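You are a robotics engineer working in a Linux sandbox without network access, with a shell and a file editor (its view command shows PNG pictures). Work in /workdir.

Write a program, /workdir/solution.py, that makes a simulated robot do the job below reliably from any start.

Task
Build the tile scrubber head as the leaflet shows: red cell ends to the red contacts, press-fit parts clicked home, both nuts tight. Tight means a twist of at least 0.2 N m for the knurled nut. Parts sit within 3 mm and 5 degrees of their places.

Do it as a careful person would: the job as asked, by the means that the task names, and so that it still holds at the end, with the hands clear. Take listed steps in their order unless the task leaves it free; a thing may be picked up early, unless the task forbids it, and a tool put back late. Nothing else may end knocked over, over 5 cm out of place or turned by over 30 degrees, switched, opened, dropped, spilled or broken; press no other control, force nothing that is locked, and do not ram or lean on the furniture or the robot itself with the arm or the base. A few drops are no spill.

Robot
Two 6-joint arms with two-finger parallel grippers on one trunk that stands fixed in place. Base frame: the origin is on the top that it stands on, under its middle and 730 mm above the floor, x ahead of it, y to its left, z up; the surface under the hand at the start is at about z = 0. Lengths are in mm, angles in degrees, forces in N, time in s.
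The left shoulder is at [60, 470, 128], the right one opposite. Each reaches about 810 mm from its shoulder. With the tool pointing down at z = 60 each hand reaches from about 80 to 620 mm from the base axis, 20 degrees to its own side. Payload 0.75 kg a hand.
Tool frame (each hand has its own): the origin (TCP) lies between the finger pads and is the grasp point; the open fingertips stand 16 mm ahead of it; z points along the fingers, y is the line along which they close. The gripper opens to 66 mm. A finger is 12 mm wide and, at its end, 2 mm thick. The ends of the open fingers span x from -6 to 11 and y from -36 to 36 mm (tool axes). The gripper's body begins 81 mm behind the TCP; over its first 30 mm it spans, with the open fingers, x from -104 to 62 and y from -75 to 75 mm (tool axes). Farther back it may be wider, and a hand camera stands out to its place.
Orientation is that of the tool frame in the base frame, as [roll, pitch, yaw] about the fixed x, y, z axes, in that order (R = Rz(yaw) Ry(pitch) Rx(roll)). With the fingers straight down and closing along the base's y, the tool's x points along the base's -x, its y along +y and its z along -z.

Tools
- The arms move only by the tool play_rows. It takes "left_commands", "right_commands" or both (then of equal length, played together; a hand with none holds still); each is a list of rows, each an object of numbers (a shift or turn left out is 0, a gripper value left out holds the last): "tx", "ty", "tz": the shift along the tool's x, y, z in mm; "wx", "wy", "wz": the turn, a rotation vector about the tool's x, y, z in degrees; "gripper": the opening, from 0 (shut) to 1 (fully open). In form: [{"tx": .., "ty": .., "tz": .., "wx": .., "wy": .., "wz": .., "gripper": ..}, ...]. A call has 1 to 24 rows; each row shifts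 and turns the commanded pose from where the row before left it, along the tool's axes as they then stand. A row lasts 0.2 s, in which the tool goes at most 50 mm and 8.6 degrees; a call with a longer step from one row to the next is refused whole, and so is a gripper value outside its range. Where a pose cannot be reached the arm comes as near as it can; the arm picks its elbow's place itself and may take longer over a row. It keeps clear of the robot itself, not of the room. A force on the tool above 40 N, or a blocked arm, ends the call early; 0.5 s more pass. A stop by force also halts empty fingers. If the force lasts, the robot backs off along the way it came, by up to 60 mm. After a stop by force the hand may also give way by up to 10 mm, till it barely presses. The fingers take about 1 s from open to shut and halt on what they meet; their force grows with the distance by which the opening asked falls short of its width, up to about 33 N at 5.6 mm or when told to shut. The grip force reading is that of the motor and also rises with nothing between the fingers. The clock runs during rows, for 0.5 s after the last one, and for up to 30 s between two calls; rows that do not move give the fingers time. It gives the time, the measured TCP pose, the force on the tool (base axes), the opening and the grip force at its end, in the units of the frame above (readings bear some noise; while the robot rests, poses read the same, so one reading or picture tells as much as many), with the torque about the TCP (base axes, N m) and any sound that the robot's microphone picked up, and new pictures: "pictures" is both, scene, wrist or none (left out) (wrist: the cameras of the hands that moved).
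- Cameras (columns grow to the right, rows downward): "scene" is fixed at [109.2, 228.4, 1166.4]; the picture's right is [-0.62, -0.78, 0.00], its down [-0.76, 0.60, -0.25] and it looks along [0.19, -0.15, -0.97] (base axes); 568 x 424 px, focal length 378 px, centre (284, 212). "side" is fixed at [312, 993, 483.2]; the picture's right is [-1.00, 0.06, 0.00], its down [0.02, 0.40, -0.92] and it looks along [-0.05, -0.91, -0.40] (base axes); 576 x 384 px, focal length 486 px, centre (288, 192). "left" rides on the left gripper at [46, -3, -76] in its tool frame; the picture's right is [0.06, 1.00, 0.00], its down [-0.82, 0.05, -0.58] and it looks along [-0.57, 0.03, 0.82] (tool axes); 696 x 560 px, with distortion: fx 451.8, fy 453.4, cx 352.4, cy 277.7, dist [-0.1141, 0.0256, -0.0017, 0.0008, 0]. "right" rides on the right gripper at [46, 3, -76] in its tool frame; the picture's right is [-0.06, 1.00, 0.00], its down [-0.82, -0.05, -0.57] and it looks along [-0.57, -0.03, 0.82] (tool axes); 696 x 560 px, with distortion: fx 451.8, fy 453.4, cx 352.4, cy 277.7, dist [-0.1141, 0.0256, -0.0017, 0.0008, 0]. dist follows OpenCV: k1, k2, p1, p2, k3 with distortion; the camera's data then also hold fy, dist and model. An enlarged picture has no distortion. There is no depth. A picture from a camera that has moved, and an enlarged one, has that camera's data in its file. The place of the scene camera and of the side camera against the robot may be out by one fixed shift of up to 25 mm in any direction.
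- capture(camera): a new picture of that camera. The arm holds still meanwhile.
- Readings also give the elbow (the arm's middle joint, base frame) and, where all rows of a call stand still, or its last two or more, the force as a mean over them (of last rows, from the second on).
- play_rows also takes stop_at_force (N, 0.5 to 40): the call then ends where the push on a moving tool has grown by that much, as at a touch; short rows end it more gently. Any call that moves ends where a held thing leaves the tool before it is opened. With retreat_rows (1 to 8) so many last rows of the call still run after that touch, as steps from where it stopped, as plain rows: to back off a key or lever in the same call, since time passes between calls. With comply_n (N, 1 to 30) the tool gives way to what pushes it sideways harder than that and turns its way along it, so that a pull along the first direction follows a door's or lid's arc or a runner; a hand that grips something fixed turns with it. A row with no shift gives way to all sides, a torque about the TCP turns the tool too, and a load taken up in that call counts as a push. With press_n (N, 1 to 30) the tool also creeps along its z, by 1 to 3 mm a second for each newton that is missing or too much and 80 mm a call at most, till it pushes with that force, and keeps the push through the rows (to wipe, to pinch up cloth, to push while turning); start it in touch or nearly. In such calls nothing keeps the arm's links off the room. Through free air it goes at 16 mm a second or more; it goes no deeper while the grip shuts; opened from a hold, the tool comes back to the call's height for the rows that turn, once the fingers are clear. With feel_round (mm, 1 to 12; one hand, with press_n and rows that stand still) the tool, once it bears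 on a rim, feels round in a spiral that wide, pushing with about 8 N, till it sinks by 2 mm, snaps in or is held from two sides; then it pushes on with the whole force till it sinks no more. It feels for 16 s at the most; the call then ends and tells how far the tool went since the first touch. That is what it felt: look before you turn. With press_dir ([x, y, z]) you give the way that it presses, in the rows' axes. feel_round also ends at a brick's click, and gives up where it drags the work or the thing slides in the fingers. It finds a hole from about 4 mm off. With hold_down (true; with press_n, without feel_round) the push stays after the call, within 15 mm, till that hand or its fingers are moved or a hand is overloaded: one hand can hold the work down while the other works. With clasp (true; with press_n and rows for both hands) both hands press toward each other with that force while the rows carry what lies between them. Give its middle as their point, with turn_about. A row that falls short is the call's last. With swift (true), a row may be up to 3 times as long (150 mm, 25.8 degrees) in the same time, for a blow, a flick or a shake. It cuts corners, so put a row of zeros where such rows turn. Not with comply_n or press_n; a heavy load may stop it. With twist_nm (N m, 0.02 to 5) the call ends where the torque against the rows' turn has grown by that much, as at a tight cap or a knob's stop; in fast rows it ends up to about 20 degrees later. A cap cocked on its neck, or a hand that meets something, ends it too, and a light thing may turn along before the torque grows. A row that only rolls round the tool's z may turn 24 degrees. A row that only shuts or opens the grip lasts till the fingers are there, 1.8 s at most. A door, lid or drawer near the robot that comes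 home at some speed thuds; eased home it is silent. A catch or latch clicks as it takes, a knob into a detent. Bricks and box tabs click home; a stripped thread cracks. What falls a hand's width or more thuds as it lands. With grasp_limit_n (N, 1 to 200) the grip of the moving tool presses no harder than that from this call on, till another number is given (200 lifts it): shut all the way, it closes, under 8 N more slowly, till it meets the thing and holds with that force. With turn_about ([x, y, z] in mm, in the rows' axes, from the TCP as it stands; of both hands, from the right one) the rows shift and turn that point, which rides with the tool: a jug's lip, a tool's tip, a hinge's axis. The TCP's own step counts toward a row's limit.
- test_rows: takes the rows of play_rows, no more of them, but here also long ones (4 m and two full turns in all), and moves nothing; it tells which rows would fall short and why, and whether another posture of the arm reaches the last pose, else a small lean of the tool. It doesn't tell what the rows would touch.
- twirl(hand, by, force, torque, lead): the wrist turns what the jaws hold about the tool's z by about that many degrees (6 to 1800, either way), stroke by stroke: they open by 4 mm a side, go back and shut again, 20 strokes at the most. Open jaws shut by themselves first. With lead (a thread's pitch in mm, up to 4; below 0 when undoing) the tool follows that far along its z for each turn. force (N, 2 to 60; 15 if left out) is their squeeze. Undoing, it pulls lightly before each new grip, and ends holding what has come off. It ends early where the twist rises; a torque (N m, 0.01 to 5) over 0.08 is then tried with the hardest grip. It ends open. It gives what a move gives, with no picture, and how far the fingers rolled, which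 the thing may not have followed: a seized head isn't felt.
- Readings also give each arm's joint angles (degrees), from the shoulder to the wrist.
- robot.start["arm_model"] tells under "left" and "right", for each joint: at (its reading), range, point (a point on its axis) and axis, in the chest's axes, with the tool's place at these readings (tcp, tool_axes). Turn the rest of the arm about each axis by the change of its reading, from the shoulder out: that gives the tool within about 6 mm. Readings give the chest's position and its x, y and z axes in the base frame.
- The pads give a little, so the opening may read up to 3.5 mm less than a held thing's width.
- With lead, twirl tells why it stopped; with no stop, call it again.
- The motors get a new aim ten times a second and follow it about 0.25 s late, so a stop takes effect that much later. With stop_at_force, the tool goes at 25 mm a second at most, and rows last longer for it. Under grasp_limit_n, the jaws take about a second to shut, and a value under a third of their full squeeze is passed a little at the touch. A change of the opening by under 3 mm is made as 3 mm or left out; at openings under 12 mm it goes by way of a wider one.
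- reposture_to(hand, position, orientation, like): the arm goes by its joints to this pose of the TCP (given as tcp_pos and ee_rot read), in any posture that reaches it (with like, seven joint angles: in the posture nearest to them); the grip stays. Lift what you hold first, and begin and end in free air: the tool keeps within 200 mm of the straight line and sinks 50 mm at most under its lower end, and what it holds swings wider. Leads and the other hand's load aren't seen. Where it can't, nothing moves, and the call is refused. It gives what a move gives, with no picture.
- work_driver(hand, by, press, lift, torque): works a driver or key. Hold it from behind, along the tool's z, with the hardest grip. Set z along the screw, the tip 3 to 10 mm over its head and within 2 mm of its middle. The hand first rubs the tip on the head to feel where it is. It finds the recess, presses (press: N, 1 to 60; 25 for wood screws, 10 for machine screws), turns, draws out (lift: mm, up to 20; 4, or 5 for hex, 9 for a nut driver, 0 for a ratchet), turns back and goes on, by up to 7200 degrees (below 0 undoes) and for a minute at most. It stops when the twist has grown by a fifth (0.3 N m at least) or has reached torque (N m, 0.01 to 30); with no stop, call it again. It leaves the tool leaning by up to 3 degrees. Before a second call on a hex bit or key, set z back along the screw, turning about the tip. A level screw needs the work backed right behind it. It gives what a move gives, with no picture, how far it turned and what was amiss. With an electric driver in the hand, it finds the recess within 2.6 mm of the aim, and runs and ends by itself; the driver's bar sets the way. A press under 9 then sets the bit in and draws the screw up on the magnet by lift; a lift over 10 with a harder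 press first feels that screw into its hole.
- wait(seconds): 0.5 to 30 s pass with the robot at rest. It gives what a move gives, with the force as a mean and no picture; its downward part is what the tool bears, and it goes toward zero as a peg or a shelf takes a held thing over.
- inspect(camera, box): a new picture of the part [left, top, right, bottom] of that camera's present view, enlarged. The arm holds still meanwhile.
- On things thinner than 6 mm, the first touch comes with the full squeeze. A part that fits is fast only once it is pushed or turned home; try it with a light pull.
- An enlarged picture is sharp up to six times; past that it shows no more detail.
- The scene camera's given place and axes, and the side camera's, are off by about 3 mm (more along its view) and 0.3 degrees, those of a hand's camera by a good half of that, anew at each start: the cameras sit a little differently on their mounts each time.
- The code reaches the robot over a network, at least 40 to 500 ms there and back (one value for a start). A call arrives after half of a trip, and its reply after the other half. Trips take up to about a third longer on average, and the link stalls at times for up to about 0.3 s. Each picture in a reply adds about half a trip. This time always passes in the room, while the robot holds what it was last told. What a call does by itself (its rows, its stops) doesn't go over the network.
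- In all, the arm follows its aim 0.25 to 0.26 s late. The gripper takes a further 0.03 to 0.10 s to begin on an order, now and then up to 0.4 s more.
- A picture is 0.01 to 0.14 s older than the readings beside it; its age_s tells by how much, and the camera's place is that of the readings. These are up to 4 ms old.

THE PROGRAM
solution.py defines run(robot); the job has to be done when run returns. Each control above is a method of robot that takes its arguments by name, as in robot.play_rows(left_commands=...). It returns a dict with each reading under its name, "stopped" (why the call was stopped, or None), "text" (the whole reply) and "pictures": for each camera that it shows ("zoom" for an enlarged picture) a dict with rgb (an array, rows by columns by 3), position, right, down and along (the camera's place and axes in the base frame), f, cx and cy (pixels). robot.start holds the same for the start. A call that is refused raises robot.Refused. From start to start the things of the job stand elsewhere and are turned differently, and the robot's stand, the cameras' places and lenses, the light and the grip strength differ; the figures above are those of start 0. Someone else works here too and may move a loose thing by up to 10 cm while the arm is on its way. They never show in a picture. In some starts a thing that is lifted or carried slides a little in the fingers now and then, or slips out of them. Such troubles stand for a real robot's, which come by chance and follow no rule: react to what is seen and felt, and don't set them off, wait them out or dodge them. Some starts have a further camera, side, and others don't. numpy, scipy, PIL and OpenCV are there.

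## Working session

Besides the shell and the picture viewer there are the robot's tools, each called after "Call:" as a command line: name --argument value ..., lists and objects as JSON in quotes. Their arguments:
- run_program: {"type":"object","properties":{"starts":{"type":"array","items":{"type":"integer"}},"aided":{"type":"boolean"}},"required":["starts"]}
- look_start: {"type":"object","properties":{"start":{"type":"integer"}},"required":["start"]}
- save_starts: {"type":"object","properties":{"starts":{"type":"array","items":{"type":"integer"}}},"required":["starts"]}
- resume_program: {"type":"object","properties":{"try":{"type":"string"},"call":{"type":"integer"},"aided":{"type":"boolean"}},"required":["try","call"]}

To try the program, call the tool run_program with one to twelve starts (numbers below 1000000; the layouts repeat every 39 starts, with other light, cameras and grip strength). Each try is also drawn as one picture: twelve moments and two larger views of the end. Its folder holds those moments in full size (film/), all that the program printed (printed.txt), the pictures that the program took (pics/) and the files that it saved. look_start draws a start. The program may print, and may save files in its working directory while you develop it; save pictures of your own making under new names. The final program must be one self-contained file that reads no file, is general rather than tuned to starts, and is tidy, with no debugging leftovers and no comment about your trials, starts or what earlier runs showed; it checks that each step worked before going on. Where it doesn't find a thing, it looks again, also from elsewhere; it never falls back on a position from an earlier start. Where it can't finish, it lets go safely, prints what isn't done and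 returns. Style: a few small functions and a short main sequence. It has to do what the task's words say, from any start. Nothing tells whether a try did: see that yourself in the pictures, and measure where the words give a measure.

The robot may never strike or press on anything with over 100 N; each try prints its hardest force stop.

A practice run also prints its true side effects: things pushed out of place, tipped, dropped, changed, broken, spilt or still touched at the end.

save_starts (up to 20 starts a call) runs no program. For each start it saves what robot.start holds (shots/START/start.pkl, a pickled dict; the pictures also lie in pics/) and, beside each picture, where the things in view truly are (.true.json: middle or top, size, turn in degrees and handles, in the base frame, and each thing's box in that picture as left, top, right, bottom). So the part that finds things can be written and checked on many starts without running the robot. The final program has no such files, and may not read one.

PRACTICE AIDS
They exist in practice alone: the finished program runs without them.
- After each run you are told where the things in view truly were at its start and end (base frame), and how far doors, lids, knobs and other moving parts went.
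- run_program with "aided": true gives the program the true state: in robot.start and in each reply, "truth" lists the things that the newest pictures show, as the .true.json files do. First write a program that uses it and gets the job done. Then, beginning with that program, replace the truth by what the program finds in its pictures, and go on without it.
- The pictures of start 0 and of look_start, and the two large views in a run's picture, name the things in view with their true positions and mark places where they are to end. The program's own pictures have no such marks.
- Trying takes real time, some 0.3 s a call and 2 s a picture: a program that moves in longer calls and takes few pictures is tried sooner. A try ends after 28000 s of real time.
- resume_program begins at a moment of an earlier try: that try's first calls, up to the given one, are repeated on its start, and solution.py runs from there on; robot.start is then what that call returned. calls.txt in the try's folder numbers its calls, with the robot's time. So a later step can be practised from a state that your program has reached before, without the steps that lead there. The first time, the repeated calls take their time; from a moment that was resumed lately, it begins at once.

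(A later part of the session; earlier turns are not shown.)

```bash
cd /workdir && cat src/h_bench.py
```

```text
# ---------------------------------------------------------------- the bench: what is where

def blocks(*boxes):
    shape = Shape()
    for corners in boxes:
        shape.solid(corners)
    return shape


BOARD = blocks(box((-160, 168.5), (-449, 449), (TABLE, 0)), *(box((k * 74, k * 85), (-103, 103), (0, 10)) for k in (-1, 1)),
               *(box((-58, 58), (k * 121, k * 131), (0, 10)) for k in (-1, 1)),
               *(box((-134, -110), (k * 60 - 34, k * 60 + 34), (0, 4.1)) for k in (-1, 1)))
BOARD.line((-150, 449.5, 0), (160, 449.5, 0)).line((-150, -449.5, 0), (160, -449.5, 0))
LEAFLET = blocks(box((168, 360), (-222, 222), [TABLE]) + box((253, 360), (-222, 222), [133]) + box([360], (-222, 222), [320]))
CLOTH = box((185, 360), (335, 530), (TABLE, 8))
FENCES = blocks(CLOTH, box((285, 360), (-700, 700), (TABLE, 900)), box((-520, 360), (-700, -603), (TABLE, 900)))
SURROUNDS = blocks(CLOTH, box((215, 330), (-700, 700), (TABLE, 0)), box((-400, 330), (-700, -598), (TABLE, 0)),
                   box((-400, 330), (602, 700), (TABLE - 1, TABLE)))
BOARD_POINTS = np.array(box(range(-150, 160, 20), range(-440, 450, 20), [0.0]))
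BENCH_POINTS = np.array(box(range(-310, 211, 20), range(-600, 601, 20), [5.0]))
KIN = [[PLATE], [RING], [DISC], [LOCK], [DRIVE], [CELL], [IDLER], [MODULE], [MOTOR], [NUT, FUSE, PINION]]  # alike in colour
OUTLOOKS = np.array([(0, 0, 0), (-100, 520, 0), (80, 500, 0), (90, 260, 0), (-150, 260, 0), (-200, 0, 0), (120, -20, 0), (-150, -260, 0),
                     (90, -260, 0), (80, -480, 0), (-100, -500, 0)], float)
STILL = np.zeros((6, 6))
SEEN = 0.42  # the share of its edges from which on a part counts as seen


def variance(shift, angle):
    return np.linalg.inv(firmness(shift, angle))


class Part:
    def __init__(self, kind, pose):
        self.kind, self.pose = kind, pose

    @property
    def middle(self):
        return apply(self.pose, self.kind.middle)

    @property
    def in_housing(self):
        return (np.abs(self.middle[:2]) < (73, 120)).all()


def pieces(parts):
    return [(part.kind.rough, part.pose) for part in parts]


def realigned(view, pose, shift):
    """The pose, swung about the camera till it has moved by that many pixels."""
    eye, swing = view.pose[:3, 3], turn(np.degrees(view.pose[:3, :3] @ [-shift[1], shift[0], 0] / view.focal[0]))
    return frame(eye + swing @ (pose[:3, 3] - eye), swing @ pose[:3, :3])


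def enlarged(robot, scene, points, fineness=1.4):
    """One picture of the part of the scene around these points, pieced together from enlargements."""
    zoom = min(6.0, fineness / scene.scale_at(points.mean(axis=0)))
    pixels = np.clip(scene.pixels(points), 0, scene.size - 1)
    low, high, tile = np.floor(pixels.min(axis=0)), pixels.max(axis=0) + 1, np.floor(scene.size / zoom)
    canvas = np.zeros((*np.ceil((high - low) * zoom).astype(int)[::-1], 3), np.uint8)
    centre = (scene.centre + 0.5 - low) * zoom
    for cell in np.unique((pixels - low) // (tile - 2), axis=0):
        corner = np.minimum(low + cell * (tile - 2), scene.size - tile)
        piece = robot.inspect(camera="scene", box=[*map(int, corner), *map(int, corner + tile)])["pictures"]["zoom"]
        k = zoom * scene.focal[0] / piece["f"]
        shift = centre - k * np.array([piece["cx"], piece["cy"]]) + 0.5 * (k - 1)
        cv2.warpAffine(piece["rgb"], np.c_[k * np.eye(2), shift], canvas.shape[1::-1], canvas, borderMode=cv2.BORDER_TRANSPARENT)
    return dict(rgb=canvas, f=zoom * scene.focal[0], cx=centre[0], cy=centre[1])


def rough_housing(scene):
    """The housing's place in the base frame: where its teal rim covers the least red."""
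    places = np.array(box(range(220, 580, 5), range(-300, 300, 5), [-TABLE]))
    rim = np.array(box((-71, 71), range(-110, 111, 20), [RIM]) + box(range(-60, 61, 20), (-118, 118), [RIM]))
    return frame(places[sum(scene.tones_at(places + point)[:, 1] for point in rim).argmin()])


def leaflet_place(view):
    """Where the leaflet stands behind the board: the lightest stretch of its width."""
    places = np.arange(-450, 451, 5)
    lightness = view.tones_at(np.array([[(x, y, 0) for x in range(174, 200)] for y in places]))[..., 0].max(axis=1)
    return frame((0, places[42 + np.convolve(lightness, np.ones(85), "valid").argmax()], 0))


def red_ends(view):
    """For each cell holder, the side (along y) of its red contact."""
    contacts = np.array([[[(x + dx, y + end * 35.2, DECK + 16.6) for dx in range(-5, 6)] for end in (-1, 1)] for x, y in CRADLES])
    return 2 * view.tones_at(contacts)[..., 1].mean(axis=2).argmax(axis=1) - 1


def identify(view, kinds, wanted, floor, around, ignored, phantoms):
    """Those of the wanted parts (kinds alike in colour) that a view shows; a look that proved false before counts for less."""
    spots, on_table = [], lambda point: -310 < point[0] < 210 and abs(point[1]) < 600
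    for kind in filter(wanted.count, kinds):
        for fit in locate(view, kind, floor, on_table, around, ignored, len(wanted) + 3):
            middle = apply(fit.pose, kind.middle)
            fit.merit -= 0.3 * (fit.score < SEEN) + 0.4 * sum(part.kind is kind and norm(part.middle - middle) < 25 for part in phantoms)
            spot = next((spot for place, spot in spots if norm(place[:2] - middle[:2]) < 1.2 * min(kind.radius, 45)), None)
            if spot is None:
                spots.append((middle, {kind: fit}))
            else:
                spot.setdefault(kind, fit)
    merits = np.array([[spot[kind].merit if kind in spot else 0 for _, spot in spots] for kind in wanted])
    pairs = zip(*linear_sum_assignment(np.maximum(merits, 0.7), maximize=True))
    return [Part(wanted[row], spots[column][1][wanted[row]].pose) for row, column in pairs if merits[row, column] > 0.7]


def heading_to(arm, point):
    """The turn about the vertical that points from the arm's shoulder to a point."""
    return rz(math.degrees(math.atan2(*(point + arm.origin - shoulder(arm.hand))[1::-1])))


class Bench:
    """The arms, the housing with what is fitted to it, and the loose parts."""

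    def __init__(self, robot):
        self.robot, self.arms = robot, [Arm(robot, hand) for hand in SIDE]
        self.seats, self.loose, self.phantoms, self.tones = [], [], [], {}
        self.busy = self.origin = self.leaflet = self.scene = self.scene_pose = self.first_tones = None
        self.last_setback = np.zeros(3)

    @property
    def fitted(self):
        return [seat.part for seat in self.seats if seat.part]

    def assembly(self, without=None):
        return Group([(HOUSING, np.eye(4)), *((part.kind.core, part.pose) for part in self.fitted if part is not without)])

    def floor(self, parts=None):
        """What a loose part can lie on, or all that is fixed together with these parts."""
        parts = [part for part in self.loose if part.kind is PLATE] if parts is None else parts
        return Terrain([(BOARD, np.eye(4)), *self.assembly().pieces, *pieces(parts)])

    def grounds(self, without=None):
        """For each arm, all that it has to clear."""
        common = Terrain([(FENCES, np.eye(4)), self.leaflet], self.floor([part for part in self.loose if part is not without]))
        grounds = {}
        for arm in self.arms:
            at = shoulder(arm.hand)[:2]
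            robot = Shape().turned([(42, 0, 0), (42, 900, 0)]).turned([(100, 0, 0), (100, 22, 0), (70, 22, 0), (70, 175, 0)], at)
            robot.solid(box((-200, 100), (arm.side * 110, arm.side * 700), (0, 600)))
            grounds[arm] = Ground(Terrain([(robot, frame(-self.origin))], common))
        return grounds

    def use(self, arm):
        """Parks the other arm, or both. A stop upsets the aims of both arms, so after one both start afresh from there."""
        astray = any(each.astray for each in self.arms)
        if self.busy and (astray or self.busy is not arm):
            self.busy.travel(self.grounds()[self.busy].roomy, PARK, look=False)
        for each in self.arms * astray:
            each.reposture(PARK)
        self.busy = arm

    # -- the scene camera

    def scene_view(self, points):
        return View(enlarged(self.robot, self.scene, points), self.scene_pose, board=self.tones.get("scene"))

    def find_housing(self):
        """Sets the world's origin at the housing and lists its seats; gives a view of the whole bench."""
        picture = self.robot.capture(camera="scene")["pictures"]["scene"]
        self.scene_pose = inv(rough_housing(View(picture))) @ camera_pose(picture)
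        self.scene = View(picture, self.scene_pose)
        view = self.scene_view(BENCH_POINTS)
        starts = [frame(view.on_plane(view.pixels(np.zeros(3)) + shift, 0)[0]) for _, shift in best_shifts(view, HOUSING, np.eye(4), 60, 3, 3)]
        stiffness = firmness(25, (0.3, 0.3, 3))
        fit = max((refine(view, HOUSING, start, start, stiffness, (6, 4, 3, 2, 2, 2)) for start in starts), key=lambda fit: fit.score)
        if fit.score < 0.35:
            raise Setback("the housing is not to be seen")
        both = Group([(HOUSING, np.eye(4)), (BOARD, np.eye(4))])
        self.scene_pose = view.pose = inv(refine(view, both, fit.pose, fit.pose, stiffness, (12, 8, 6, 4, 3, 2, 2)).pose) @ view.pose
        self.origin = np.r_[(camera_pose(picture) @ inv(view.pose))[:2, 3], -TABLE]
        for arm in self.arms:
            arm.origin = self.origin
        self.first_tones, view.board = view.coarse(), self.tones.setdefault("scene", view.commonest_tone(BOARD_POINTS))
        self.leaflet, self.seats = (LEAFLET, leaflet_place(view)), leaflet_steps(red_ends(view))
        return view

    def survey(self):
        """Parks the arms and finds anew all loose parts, but for those known to lie in the housing."""
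        self.use(None)
        view, place = self.scene_view(BENCH_POINTS) if self.seats else self.find_housing(), np.eye(4)
        fit = refine(view, self.assembly(), place, place, firmness((1.5, 1.5, 0.1), (0.02, 0.02, 0.5)), (4, 3, 2, 2))
        if fit.score > 0.35:
            self.scene_pose = view.pose = inv(fit.pose) @ view.pose
        stand = Shape().turned([(125, 0, 0), (125, 70, 0)])
        stands = [(stand, frame(shoulder(hand) * (1, 1, 0) - self.origin)) for hand in SIDE]
        changed = cv2.resize(cv2.dilate(np.uint8(norm(view.coarse() - self.first_tones) > 0.25), np.ones((3, 3))), view.size) > 0
        self.loose = [part for part in self.loose if part.in_housing]
        self.spot_parts(view, KIN, 10 * UP, view.covered([*stands, (SURROUNDS, place), self.leaflet]) | view.covered([(HOUSING, place)]) & ~changed)

    def watch(self, arm):
        """Learns where the arm truly is from its load in the scene camera's picture, which tells little of heights."""
        kind, pose = arm.load.kind, arm.tool() @ arm.hold
        view = self.scene_view(apply(pose, 1.15 * kind.corners))
        view.screens = [(Shape().turned([(50, -400, 0), (50, 0, 0)]), arm.tool(), 0)]
        stiffness = np.linalg.inv(arm.doubt(pose) + variance(0.3, 0.2)) + firmness((99, 99, 0.05), (0.05, 0.05, 99))
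        starts = [pose, *(realigned(view, pose, shift) for _, shift in best_shifts(view, kind.shape, pose, 12, 2, 2))]
        fit = max((refine(view, kind.shape, start, pose, stiffness, (5, 3, 2, 2)) for start in starts), key=lambda fit: fit.evidence)
        if fit.score < 0.25:
            raise Setback("the scene camera does not show the part in the hand")
        arm.learn(Fit(pose, information=fit.information), fit.pose, STILL)

    def missing(self, kinds):
        have = collections.Counter(part.kind for part in self.loose + self.fitted)
        return list((collections.Counter(seat.kind for seat in self.seats if seat.kind in kinds) - have).elements())

    def spot_parts(self, view, groups, around, ignored):
        """Adds those missing parts of these groups that the view shows outside the ignored pixels."""
        for kinds in filter(self.missing, groups):
            floor, tray = self.floor(), PLATE.rough if "grey" in kinds[0].colours else BUSHES
            taken = view.covered((tray if part.kind is PLATE else part.kind.rough, part.pose) for part in self.loose + self.fitted)
            for part in identify(view, kinds, self.missing(kinds), floor, around, ignored | taken, self.phantoms):
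                flat = resting(part.kind, part.pose, floor)
                if flat is None:
                    part.pose = grounded(view, part.kind, part.pose[None], floor)[0]
                else:
                    flat, level = posed(part.kind, part.middle, flat[None, :3, :3]), apply(flat, part.kind.corners)[:, 2].min()
                    part.pose = grounded(view, part.kind, flat, level=level)[0]
                self.loose.append(part)

    # -- the hands' cameras

    def hand_view(self, arm):
        view = View(arm.picture(), arm.tool() @ arm.mount, arm.fingers(), self.tones.get(arm.hand))
        if arm.load:
            view.screens.append((arm.load.kind.rough, arm.tool() @ arm.hold, 2.5))
        return view

    def register(self, arm, view, without=None):
        """Learns where the arm truly is from the assembly in its picture; False if that is not to be seen."""
        assembly, place = self.assembly(without), np.eye(4)
        stiffness = np.linalg.inv(arm.doubt(place))
        fit = refine(view, assembly, place, place, stiffness, (10, 6, 4, 3, 2))
        for reach, yaws in [(24, [0]), (72, [0])] + [(140, range(-12, 13, 3))] * (arm.hand not in self.tones):
            if fit.score < 0.55:
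                places = [(score, realigned(view, turned, shift)) for turned in (frame(rotation=rz(yaw)) for yaw in yaws)
                          for score, shift in best_shifts(view, assembly, turned, reach, 4, 3)]
                starts = [pose for _, pose in sorted(places, key=lambda place: -place[0])[:2 + len(yaws)]]
                fits = [refine(view, assembly, start, place, stiffness, (16, 12, 8, 8, 5, 3, 2)) for start in starts]
                fit = max([fit, *fits], key=lambda fit: fit.evidence - 3 * gap(place, fit.pose) @ stiffness @ gap(place, fit.pose))
        if fit.score < 0.4 or fit.evidence < 15:
            return False
        before = arm.tool()
        arm.learn(fit, place, STILL)
        view.move(arm.tool() @ inv(before))
        return True

    def calibrate(self, arm):
        """Shows the housing to a hand's camera from several sides."""
        self.use(arm)
        ground, seen = self.grounds()[arm], 0
        for x, y, tilt, lean, spin in ((-50, 70, 15, 0, 0), (-10, 60, 15, 20, 70), (-50, 40, 15, -20, -70), (-70, 90, 10, 0, 20)):
            point = np.array([x, -arm.side * y, 170])
            arm.travel(ground.roomy, arm.solve(frame(point, heading_to(arm, point) @ rx(lean) @ ry(180 - tilt) @ rz(spin))), OPEN)
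            view = self.hand_view(arm)
            if self.register(arm, view):
                self.tones.setdefault(arm.hand, view.commonest_tone(BOARD_POINTS))
                seen += 1
            if seen == 3:
                return
        if not seen:
            raise Setback(f"the {arm.hand} hand does not see the housing")

    def overlook(self, point, distance):
        """Points a hand's camera at a place from that far above, or as near to it as a hand can get; gives the arm."""
        options = []
        for (arm, ground), share in itertools.product(self.grounds().items(), (1, 0.8, 0.5)):
            cameras = [frame(share * point, heading_to(arm, share * point) @ ry(180 - tilt) @ rz(90)) for tilt in range(-10, 50, 5)]
            tools = np.array(cameras) @ frame(-distance * UP) @ inv(arm.mount)
            costs = posture_costs(arm, tools) + 5 * tools[:, 2, :3] @ arm.mount[:3, 2] + 99 * (arm.margin(ground.roomy, tools, OPEN) < 20)
            options.append((costs.min() + (arm is not self.busy) + 60 * (1 - share), arm, ground, tools[costs.argmin()]))
        cost, arm, ground, tool = min(options, key=lambda option: option[0])
        if cost > 70:
            raise Setback("no hand can look at the place")
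        self.use(arm)
        arm.travel(ground.roomy, arm.solve(tool), OPEN)
        return arm

    def find(self, kind):
        """Sees to it that the loose parts of this kind are known, if need be by looking all over the bench."""
        kinds = next(kinds for kinds in KIN if kind in kinds)
        if self.busy and (kind is PLATE or self.missing([kind])):
            self.survey()
        for point in [self.last_setback, *OUTLOOKS]:
            if self.missing([kind]):
                view = self.hand_view(self.overlook(point, 280))
                self.loose = [part for part in self.loose if not (part.kind in kinds and view.shows(part.middle[None], 110)[0])]
                self.spot_parts(view, [kinds], apply(view.pose, 280 * UP), False)
        if not any(part.kind is kind for part in self.loose):
            raise Setback("the part is nowhere to be seen")

    def sight(self, arm, part, thorough):
        """Measures a loose part anew with a hand's camera; False if it is not there."""
        kind, view = part.kind, self.hand_view(arm)
        others = [other for other in self.loose if other is not part]
        floor, like = self.floor([other for other in others if other.kind is PLATE]), view.likeness(kind.colours)
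        if part.in_housing:
            self.register(arm, view)
            view.screens.append((self.assembly(), np.eye(4), -0.3))
        fits = [track(view, kind, like, part.pose[None], 12 if thorough else 6, firmness(3, 3))]
        seen = lambda fit: fit.score > SEEN - 0.09 * (fit.merit > 1.05)
        best = lambda: max(fits, key=lambda fit: fit.merit + seen(fit))
        if thorough:
            fits.append(recognise(view, kind, like, part.middle, floor))
        if thorough and best().score < 0.55:
            fits.append(recognise(view, kind, like, part.middle, floor, track))
        if thorough and not seen(best()):
            kindred = [other for other in others + self.fitted if any(kind in kinds and other.kind in kinds for kinds in KIN)]
            fits += locate(view, kind, floor, lambda point: norm(point - part.middle) < 130, part.middle, view.covered(pieces(kindred)))
        if not seen(best()):
            return False
        part.pose = best().pose
        flat = None if part.in_housing else resting(kind, part.pose, floor)
        if flat is not None:
            spread = variance((10, 10, 0.4), (0.3, 0.3, 10))
            part.pose = arm.learn(refine(view, kind.shape, part.pose, flat, np.linalg.inv(arm.doubt(flat) + spread), (3, 2)), flat, spread)
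        return True
```

```bash
cd /workdir && cat src/z_main.py src/g_plan.py && cat dev/hooks.py
```

```text
# ---------------------------------------------------------------- the job

def fit_part(bench, seat):
    """Does one step of the leaflet."""
    inside = bench.missing([seat.kind]) or any(part.kind is seat.kind and part.in_housing for part in bench.loose)
    if seat.tried and inside and not seat.part and not (bench.busy and bench.busy.load):
        confirm(bench, bench.overlook(seat.pose[:3, 3] + seat.depth * UP, 190), seat)
    if not seat.part:
        bring(bench, seat)
    if seat.clicks and not seat.clicked:
        tamp(bench, seat)
    if seat.kind is NUT:
        screw_down(bench, seat)


def recover(bench, keep):
    """After a setback, lifts the busy hand clear. Unless it is to keep a part that it holds, it lets go and the bench is looked over anew."""
    arm = bench.busy
    if arm:
        bench.last_setback = arm.tool()[:3, 3] * (1, 1, 0)
        if arm.load:
            lift(bench, arm)
        else:
            arm.let_go(arm.width + 8, 45)
        bench.use(arm)
        if arm.load and keep:
            return
        if arm.load:
            put_back(bench, arm)
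    bench.survey()


def withdraw(bench):
    """Parks both arms, with nothing in their hands."""
    if bench.busy and bench.busy.load:
        recover(bench, keep=False)
    bench.use(None)


def persist(bench, step, *details, tries=6):
    """Does a step, and after a setback tries it again; False if it never works."""
    for attempt in range(tries):
        try:
            if attempt:
                recover(bench, keep=attempt % 2)
            step(bench, *details)
            return True
        except (Setback, bench.robot.Refused, ValueError, IndexError, cv2.error) as trouble:
            print(f"Setback: {trouble}")
    return False


def run(robot):
    bench = Bench(robot)
    ready = persist(bench, Bench.survey) and all(persist(bench, Bench.calibrate, arm) for arm in bench.arms)
    undone = list(itertools.dropwhile(lambda seat: ready and persist(bench, fit_part, seat), bench.seats))
    persist(bench, withdraw)
    if undone or not ready:
        print("Not done:", ", ".join(seat.kind.name for seat in undone) or "the whole job")
    else:
        print("All parts are fitted and both nuts are tight.")
# ---------------------------------------------------------------- choosing grips

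Grips = collections.namedtuple("Grips", "poses widths costs")  # poses of the tool in the part's frame
REGRIP = 7.0
SLANTS = np.array([frame((PAD, 0, TIP - 5 - 0.1 * abs(roll)), rx(roll) @ rz(spin)) @ frame((-PAD, 0, 5 - TIP))
                   for roll in range(-20, 21, 10) for spin in range(-20, 21, 10)])


class Ground:
    """The terrain that a hand has to clear, with a tight and a roomy margin."""

    def __init__(self, terrain):
        self.tight, self.roomy = terrain.grown(2), terrain.grown(6)


@functools.cache
def grips_of(kind):
    """All ways to hold a part by its handles; the cost grows as the pads' hold gets shorter."""
    found = []
    for handle in kind.handles:
        anchors = np.linspace(handle.low + 3.5, handle.high - 3, 2 + (handle.high - handle.low > 12))
        fingers = FINGER_POINTS + np.outer(np.sign(FINGER_POINTS[:, 1]), (0, handle.width / 2 + 1.5, 0))
        for pitch, anchor, depth in itertools.product(np.arange(-180, 180, 7.5), anchors, (2.2, 6)):
            tool = frame(anchor * UP, ry(180 + pitch)) @ frame((-PAD, 0, depth - TIP))
            x, _, z = apply(inv(tool), np.outer(np.arange(handle.low + 0.25, handle.high, 0.5), UP)).T
            hold = 0.5 * np.sum((z < TIP) & (z > -TIP) & (np.abs(x - PAD) < 5 + 0.18 * (TIP - z)))
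            tool = handle.pose @ tool
            if hold > 3.5 and kind.rough.depth_of(apply(tool, fingers)).max() < -0.6:
                shallow = depth < 3 and abs(math.sin(math.radians(pitch))) > 0.3
                found.append((tool, handle.width, handle.cost + 5 * max(0, 1 - hold / 12) ** 2 + shallow))
    return Grips(*map(np.array, zip(*found)))


def slanted(grips):
    """Each grip with each of the slants, for a part that lies where no square grip reaches it."""
    poses = (grips.poses[:, None] @ SLANTS).reshape(-1, 4, 4)
    amiss = norm(norm(SLANTS[:, :3, :3] - np.eye(3)))
    return Grips(poses, np.repeat(grips.widths, len(SLANTS)), (grips.costs[:, None] + 12 * amiss).ravel())


def posture_costs(arm, tools):
    """How awkward each tool pose is for the arm; infinite outside its joints' ranges."""
    joints = arm.solve(tools)
    crowding = np.maximum(0, 1 - np.minimum(joints - LOWEST, HIGHEST - joints) / 15)
    skyward = np.maximum(0, tools[..., 2, :3] @ arm.mount[:3, 2] + 0.6)
    costs = 2 * (crowding ** 2).sum(axis=-1) + (joints[..., 3] / 50) ** 2 + 3 * skyward + (tools[..., 2, 1] / 0.3) ** 2
    return np.where((crowding < 1).all(axis=-1), costs, np.inf)


def grip_costs(arm, kind, placings, grips, ground, seat=None, slack=0.0):
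    """For each placing (they differ in yaw and place only) and each grip: the least cost, and the spin that has it."""
    local = kind.spins[:, None] @ grips.poses
    first, widths = placings[0] @ local, np.broadcast_to(grips.widths, local.shape[:2])
    usable = (first[..., 2, 2] < -0.46) & (np.abs(first[..., 2, 1]) < 0.36)
    own = Terrain([(kind.rough, placings[0])]).grown(2)
    usable[usable] = np.minimum(headroom(own, first[usable], FINGER_POINTS, widths[usable] + 12),
                                headroom(own, first[usable], BODY_POINTS)) > 0.7 - slack
    tools = placings[:, None] @ local[usable]
    tilts = np.degrees(np.arccos(np.minimum(-tools[..., 2, 2], 1)))
    costs = (posture_costs(arm, tools) + posture_costs(arm, frame(UP * (seat.depth + 22 - 5 * slack if seat else 30)) @ tools)) / 2 + (tilts / 30) ** 2
    if seat:
        costs += (tilts / 30) ** 2 + (np.maximum(0, tilts - (5 if kind is NUT else 25)) / 8) ** 2
    reached = np.isfinite(costs)
    tools, openings = tools[reached], np.broadcast_to(widths[usable] + (5 if seat else 10), costs.shape)[reached]
    height = np.minimum(headroom(ground.tight, tools, FINGER_POINTS, openings), headroom(ground.roomy, tools, BODY_POINTS))
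    cramped = headroom(ground.roomy, tools, FINGER_POINTS, openings) < np.minimum(height - 1, 2)
    costs[reached] += np.where(height > 0.7 - slack, 1.5 * cramped + 0.8 * np.maximum(0, 2.5 - height), np.inf)
    table = np.full((len(placings), *usable.shape), np.inf)
    table[:, usable] = costs
    return table.min(axis=1), table.argmin(axis=1)


class Route:
    """The cheapest way for a part to its seat: straight there, or by setting it down and taking it anew."""

    def __init__(self, seat, grounds, spot):
        self.seat, self.kind, self.grounds, self.spot = seat, seat.kind, grounds, spot
        self.grips = grips_of(self.kind)
        self.final = {arm: self.costs(arm, seat.pose[None], seat=seat)[0][0] for arm in grounds}

    def costs(self, arm, placings, grips=None, **options):
        return grip_costs(arm, self.kind, placings, grips or self.grips, self.grounds[arm], **options)

    def stages(self):
        """For each of the part's rests, its placings at the free spot."""
        stages = [posed(self.kind, self.spot, self.kind.headings(rest, 30)) for rest in self.kind.rests]
        for placings in stages:
            placings[:, 2, 3] += self.spot[2] - apply(placings[0], self.kind.corners)[:, 2].min()
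        return stages

    def onward(self):
        """The cost that remains with each grip of each arm, and from each placing at the free spot."""
        tables = {arm: np.vstack([self.costs(arm, placings)[0] for placings in self.stages]) for arm in self.grounds}
        held = self.final
        for _ in range(3):
            lying = REGRIP + np.min([tables[arm] + self.grips.costs + held[arm] for arm in tables], axis=(0, 2))
            held = {arm: np.minimum(self.final[arm], (tables[arm] + lying[:, None]).min(axis=0)) for arm in tables}
        return held, lying

    def pick(self, pose, favourite=None, loyalty=3.0):
        """Cost, arm, tool pose and width of the best grip on a part at this pose; of a favourite (arm, tool pose), the arm counts so much."""
        def best(grips, remaining, slack=0.0):
            options = []
            for arm in self.grounds:
                (costs,), (spins,) = self.costs(arm, pose[None], grips, slack=slack)
                tools = pose @ self.kind.spins[spins] @ grips.poses
                total = costs + grips.costs + np.repeat(remaining[arm], len(costs) // len(remaining[arm]))
                if favourite:
                    total += loyalty * (arm is not favourite[0]) + np.minimum(norm(norm(tools[:, :3, :3] - favourite[1][:3, :3])), 1)
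                options.append((total.min(), arm, tools[total.argmin()], grips.widths[total.argmin()]))
            return min(options, key=lambda option: option[0])

        choice = best(self.grips, self.final)
        if choice[0] > REGRIP + 5:
            choice = best(self.grips, self.onward[0])
        return choice if np.isfinite(choice[0]) else best(slanted(self.grips), self.onward[0], 1.0)

    def place(self, arm):
        """Where the part in this hand goes next, and whether that is its seat."""
        grip = Grips(inv(arm.hold)[None], np.array([arm.width + 1]), None)
        (cost,), (spin,) = self.costs(arm, self.seat.pose[None], grip, seat=self.seat, slack=4.0)
        if cost[0] > REGRIP + 4:
            costs, spins = (np.concatenate(column)[:, 0] for column in zip(*(self.costs(arm, p, grip, slack=2.5) for p in self.stages)))
            costs = costs + self.onward[1]
            if costs.min() < cost[0]:
                return np.vstack(self.stages)[costs.argmin()] @ self.kind.spins[spins[costs.argmin()]], False
        if not np.isfinite(cost[0]):
            raise Setback("there is no way to set the part down as it is held")
        return self.seat.pose @ self.kind.spins[spin[0]], True

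# ======== development hooks
import pickle,time,traceback
np.set_printoptions(precision=1,suppress=True,linewidth=200)
WALL=[];CALLS=[];EVENTS=[];LINES=[];NOW=[0.0];BENCH=[None];SCENES=[]
def say(*a): LINES.append('%4d %6.1f '%(len(CALLS),NOW[0])+' '.join(str(x) for x in a))
class Rec:
    def __init__(s,r): s.r=r;s.start=r.start;s.Refused=r.Refused
    def __getattr__(s,name):
        def call(**k):
            try: r=getattr(s.r,name)(**k)
            except s.Refused as e: say('REFUSED',name,str(e)[:300]);raise
            NOW[0]=r.get('time',NOW[0]);WALL.append(time.time())
            rec={a:b for a,b in r.items() if a!='pictures'};rec['pictures']={c:{a:b for a,b in p.items() if a!='rgb'} for c,p in (r.get('pictures') or {}).items()}
            CALLS.append((name,k,rec))
            if r.get('stopped'): say('STOPPED',r['stopped'][:90])
            if 'out of reach' in r['text']: say('REACH')
            if r.get('heard'): say('HEARD',r['heard'])
            return r
        return call
def wrap(owner,name,after=None,before=None):
    f=owner[name] if isinstance(owner,dict) else getattr(owner,name)
    def g(*a,**k):
        c=before(*a,**k) if before else None
        try: r=f(*a,**k)
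        except Exception as e:
            if not getattr(e,'said',0):
                say('SETBACK in',name,str(e)[:90]);e.said=1
                if not isinstance(e,Setback): say('ERROR',traceback.format_exc()[-900:])
            raise
        if after: after(r,c,*a,**k)
        return r
    if isinstance(owner,dict): owner[name]=g
    else: setattr(owner,name,g)
G=globals();LASTFIT=[None];LASTVIEW=[None]
def ev(tag,arm,view,items,**k):
    EVENTS.append(dict(tag=tag,call=view.call,hand=arm.hand,pose=view.pose.copy(),tool=arm.tool(),width=arm.width,board=view.board,items=[(n,p.copy()) for n,p in items],
      fitted=[(p.kind.name,p.pose.copy()) for p in BENCH[0].fitted],errors=arm.errors.copy(),spread=arm.spread.copy(),joints=arm.joints,origin=arm.origin,**k))
def _hv(v,c,b,a): v.call=len(CALLS);LASTVIEW[0]=v
wrap(Bench,'hand_view',_hv)
def _sv(v,c,b,points):
    cv2.imwrite('scene_%d.png'%len(CALLS),v.rgb[:,:,::-1]);SCENES.append(dict(call=len(CALLS),f=v.focal[0],cx=v.centre[0]+.5,cy=v.centre[1]+.5,pose=v.pose.copy(),board=v.board))
wrap(Bench,'scene_view',_sv)
wrap(Arm,'learn',lambda r,c,a,fit,*x:LASTFIT.__setitem__(0,fit))
def _reg(r,c,b,a,v,w=None): say('  register',r,'s%.2f e%.0f'%(LASTFIT[0].score,LASTFIT[0].evidence) if r else '',gap(c,a.tool()));ev('register',a,v,[],ok=r,prior=c,load=a.load and (a.load.kind.name,a.tool()@a.hold))
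wrap(Bench,'register',_reg,lambda b,a,v,w=None:a.tool())
FITS=[];REFS=[]
for n in ('track','recognise'): wrap(G,n,lambda r,c,*a,**k:FITS.append(r))
wrap(G,'polish',lambda r,c,*a,**k:REFS.append(r))
REF=[];wrap(G,'refine',lambda r,c,*a,**k:(REF.append(r),REF.__delitem__(slice(0,-4))))
def _watch(r,c,b,a):
    f=max(REF[-3:],key=lambda f:f.evidence);say('  watch s%.2f e%.0f'%(f.score,f.evidence),gap(c,a.tool()@a.hold));SCENES[-1].update(prior=c,fit=f.pose,tool=a.tool())
wrap(Bench,'watch',_watch,lambda b,a:a.tool()@a.hold)
def _sight(r,c,b,a,p,thorough):
    f=max(FITS,key=lambda f:f.merit+(f.score>SEEN));say('  sight',p.kind.name,r,'T' if thorough else '','m%.2f s%.2f'%(f.merit,f.score),'tilt %.0f'%tilt_of(p.pose),p.middle,'moved',p.middle-apply(c[0],p.kind.middle),'turned %.0f'%(tilt_of(p.pose)-tilt_of(c[0])),'arm',gap(c[1],a.tool()))
    ev('sight',a,LASTVIEW[0],[(p.kind.name,p.pose)],ok=r,prior=c[0],thorough=thorough,loose=[(q.kind.name,q.pose.copy()) for q in b.loose if q is not p])
wrap(Bench,'sight',_sight,lambda b,a,p,thorough:(p.pose.copy(),a.tool(),FITS.clear()))
def _hold(f,c,a,v,*x):
    P=a.tool()@a.hold;say('  hold s%.2f e%.0f'%(f.score,f.evidence),'slid',gap(c,a.hold),'at',P[:3,3],'ax',P[:2,2]*57.3,'F',np.array(a.reply.get(a.hand+'_contact_force')),'w%.1f'%a.width)
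    ev('hold',a,v,[(a.load.kind.name,P)],prior=a.tool()@c,score=f.score)
wrap(G,'check_hold',_hold,lambda a,*x:a.hold.copy())
wrap(G,'check_way_round',lambda r,c,a,v:len(a.load.kind.rests)>1 and say('  flipped e%.0f'%REFS[-1].evidence,'FLIP' if c[:3,2]@a.hold[:3,2]<0 else ''),lambda a,v:a.hold.copy())
wrap(G,'approach',lambda r,c,b,p,route:say(' grip',r[0].hand,'w%.0f tooltilt %.0f'%(r[2],180-tilt_of(r[1])),'q',r[0].solve(r[1]).round()))
wrap(Route,'place',lambda r,c,route,a:say(' place','SEAT' if r[1] else 'STAGE tilt %.0f'%tilt_of(r[0]),'tooltilt %.0f'%(180-tilt_of(r[0]@inv(a.hold))),'q',a.solve(r[0]@inv(a.hold)).round()))
wrap(Arm,'stroke',lambda r,c,a,goal,point=(0,0,TIP),*x,**k:say('  stroke from',c,'to',apply(a.tool()-goal,point),gap(goal,a.tool())[3:]),lambda a,goal,point=(0,0,TIP),*x,**k:apply(a.tool()-goal,point))
wrap(Arm,'dip',lambda r,c,a,depth,push,*x,**k:say('  dip %.1f push %d'%(depth,push),'went',a.tool()[:3,3]-c,'F',np.array(a.reply.get(a.hand+'_contact_force'))),lambda a,*x,**k:a.tool()[:3,3])
wrap(Arm,'let_go',lambda r,c,a,o,rise:say('  let go',o and round(o),'w%.1f'%a.width))
wrap(Arm,'roll',lambda r,c,a,j,o,angle,*x,**k:say('  roll %.0f'%angle,np.array(x),'aim',apply(a.tool(j),(0,0,TIP)),'J6 %.1f'%a.joints[5],'tip',apply(a.tool(),(0,0,TIP)),'w%.1f'%a.width,'M',a.reply.get(a.hand+'_moment'),'F',a.reply.get(a.hand+'_contact_force'),a.reply.get(a.hand+'_finger_force')))
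wrap(G,'wiggle',lambda r,c,*x:say('  wiggle'))
wrap(G,'line_up',lambda r,c,*x:say(' lined up h %.1f'%r))
wrap(G,'measure',lambda r,c,*x:say('  off',r))
wrap(Arm,'set_fingers',lambda r,c,a,o:say('  fingers %.0f -> %.1f'%(o,a.width),'tip',apply(a.tool(),(PAD,0,TIP))))
def _seen(p,c,b,a,seat,*x):
    f=max(REFS,key=lambda f:f.evidence);say('  SEEN' if p else '  UNSEEN','s%.2f e%.0f'%(f.score,f.evidence),gap(seat.pose,matched(seat.kind,f.pose,seat.pose)));ev('seated',a,LASTVIEW[0],[(seat.kind.name,f.pose)],seat=seat.pose)
wrap(G,'seen_at',_seen,lambda *a:REFS.clear())
wrap(G,'fit_part',None,lambda b,seat:say('PART',b.seats.index(seat),seat.kind.name,'cpu %.0f'%time.process_time()))
def _survey(r,c,b):
    say('survey origin',b.origin,'missing',[k.name for g in KIN for k in b.missing(g)],'inside',[p.kind.name for p in b.loose if p.in_housing],'scene moved',c is not None and gap(np.eye(4),c@inv(b.scene_pose)))
    SCENES[-1].update(pose=b.scene_pose,loose=[(p.kind.name,p.pose.copy()) for p in b.loose],fitted=[(p.kind.name,p.pose.copy()) for p in b.fitted])
wrap(Bench,'survey',_survey,lambda b:b.scene_pose)
wrap(Bench,'overlook',lambda r,c,b,p,d:say('overlook',p,d,r.hand))
for n in ('pick','set_down','put_back','recover','enter','slide_home','tamp','insert','bring','screw_down','tighten','sight_nut','lift','withdraw'): wrap(G,n)
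wrap(G,'tamp',None,lambda b,s:say(' TAMP'));wrap(G,'housing_moved',lambda r,c,*a:say('  housing moved',r))
wrap(Bench,'calibrate');wrap(Bench,'find')
def _init(r,c,b,robot): BENCH[0]=b
wrap(Bench,'__init__',_init)
_persist=persist;START=[None]
def dump():
    open('trace.txt','w').write('\n'.join(LINES)+'\n')
def persist(bench,step,*d,**k):
    if step is fit_part and PLAN.get(START[0]) is not None and bench.seats.index(d[0]) not in PLAN[START[0]]: return True
    ok=_persist(bench,step,*d,tries=TRIES);dump()
    if not ok: say('GAVE UP')
    if not ok and step is fit_part and KEEP_GOING and bench.seats.index(d[0]) not in (8,9,10):
        return _persist(bench,lambda b:recover(b,False),tries=2)
    return ok
_run=run
def run(robot):
    key=np.r_[robot.start['left_tcp_pos'],robot.start['right_tcp_pos'],robot.start['pictures']['scene']['position']]
    START[0]=next((s for s,k in KEYS.items() if norm(key-k)<.3),None)
    try: _run(Rec(robot))
    except Exception: say(traceback.format_exc());print(traceback.format_exc()[-600:])
    finally:
        say('END cpu %.0f wall %.0f'%(time.process_time(),WALL[-1]-WALL[0]),[a.lags.round(2).tolist() for a in BENCH[0].arms]);dump()
        pickle.dump(dict(wall=WALL,calls=CALLS,events=EVENTS,scenes=SCENES,truth=robot.start.get('truth'),mounts={a.hand:a.mount for a in BENCH[0].arms}),open('log.pkl','wb'))
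```

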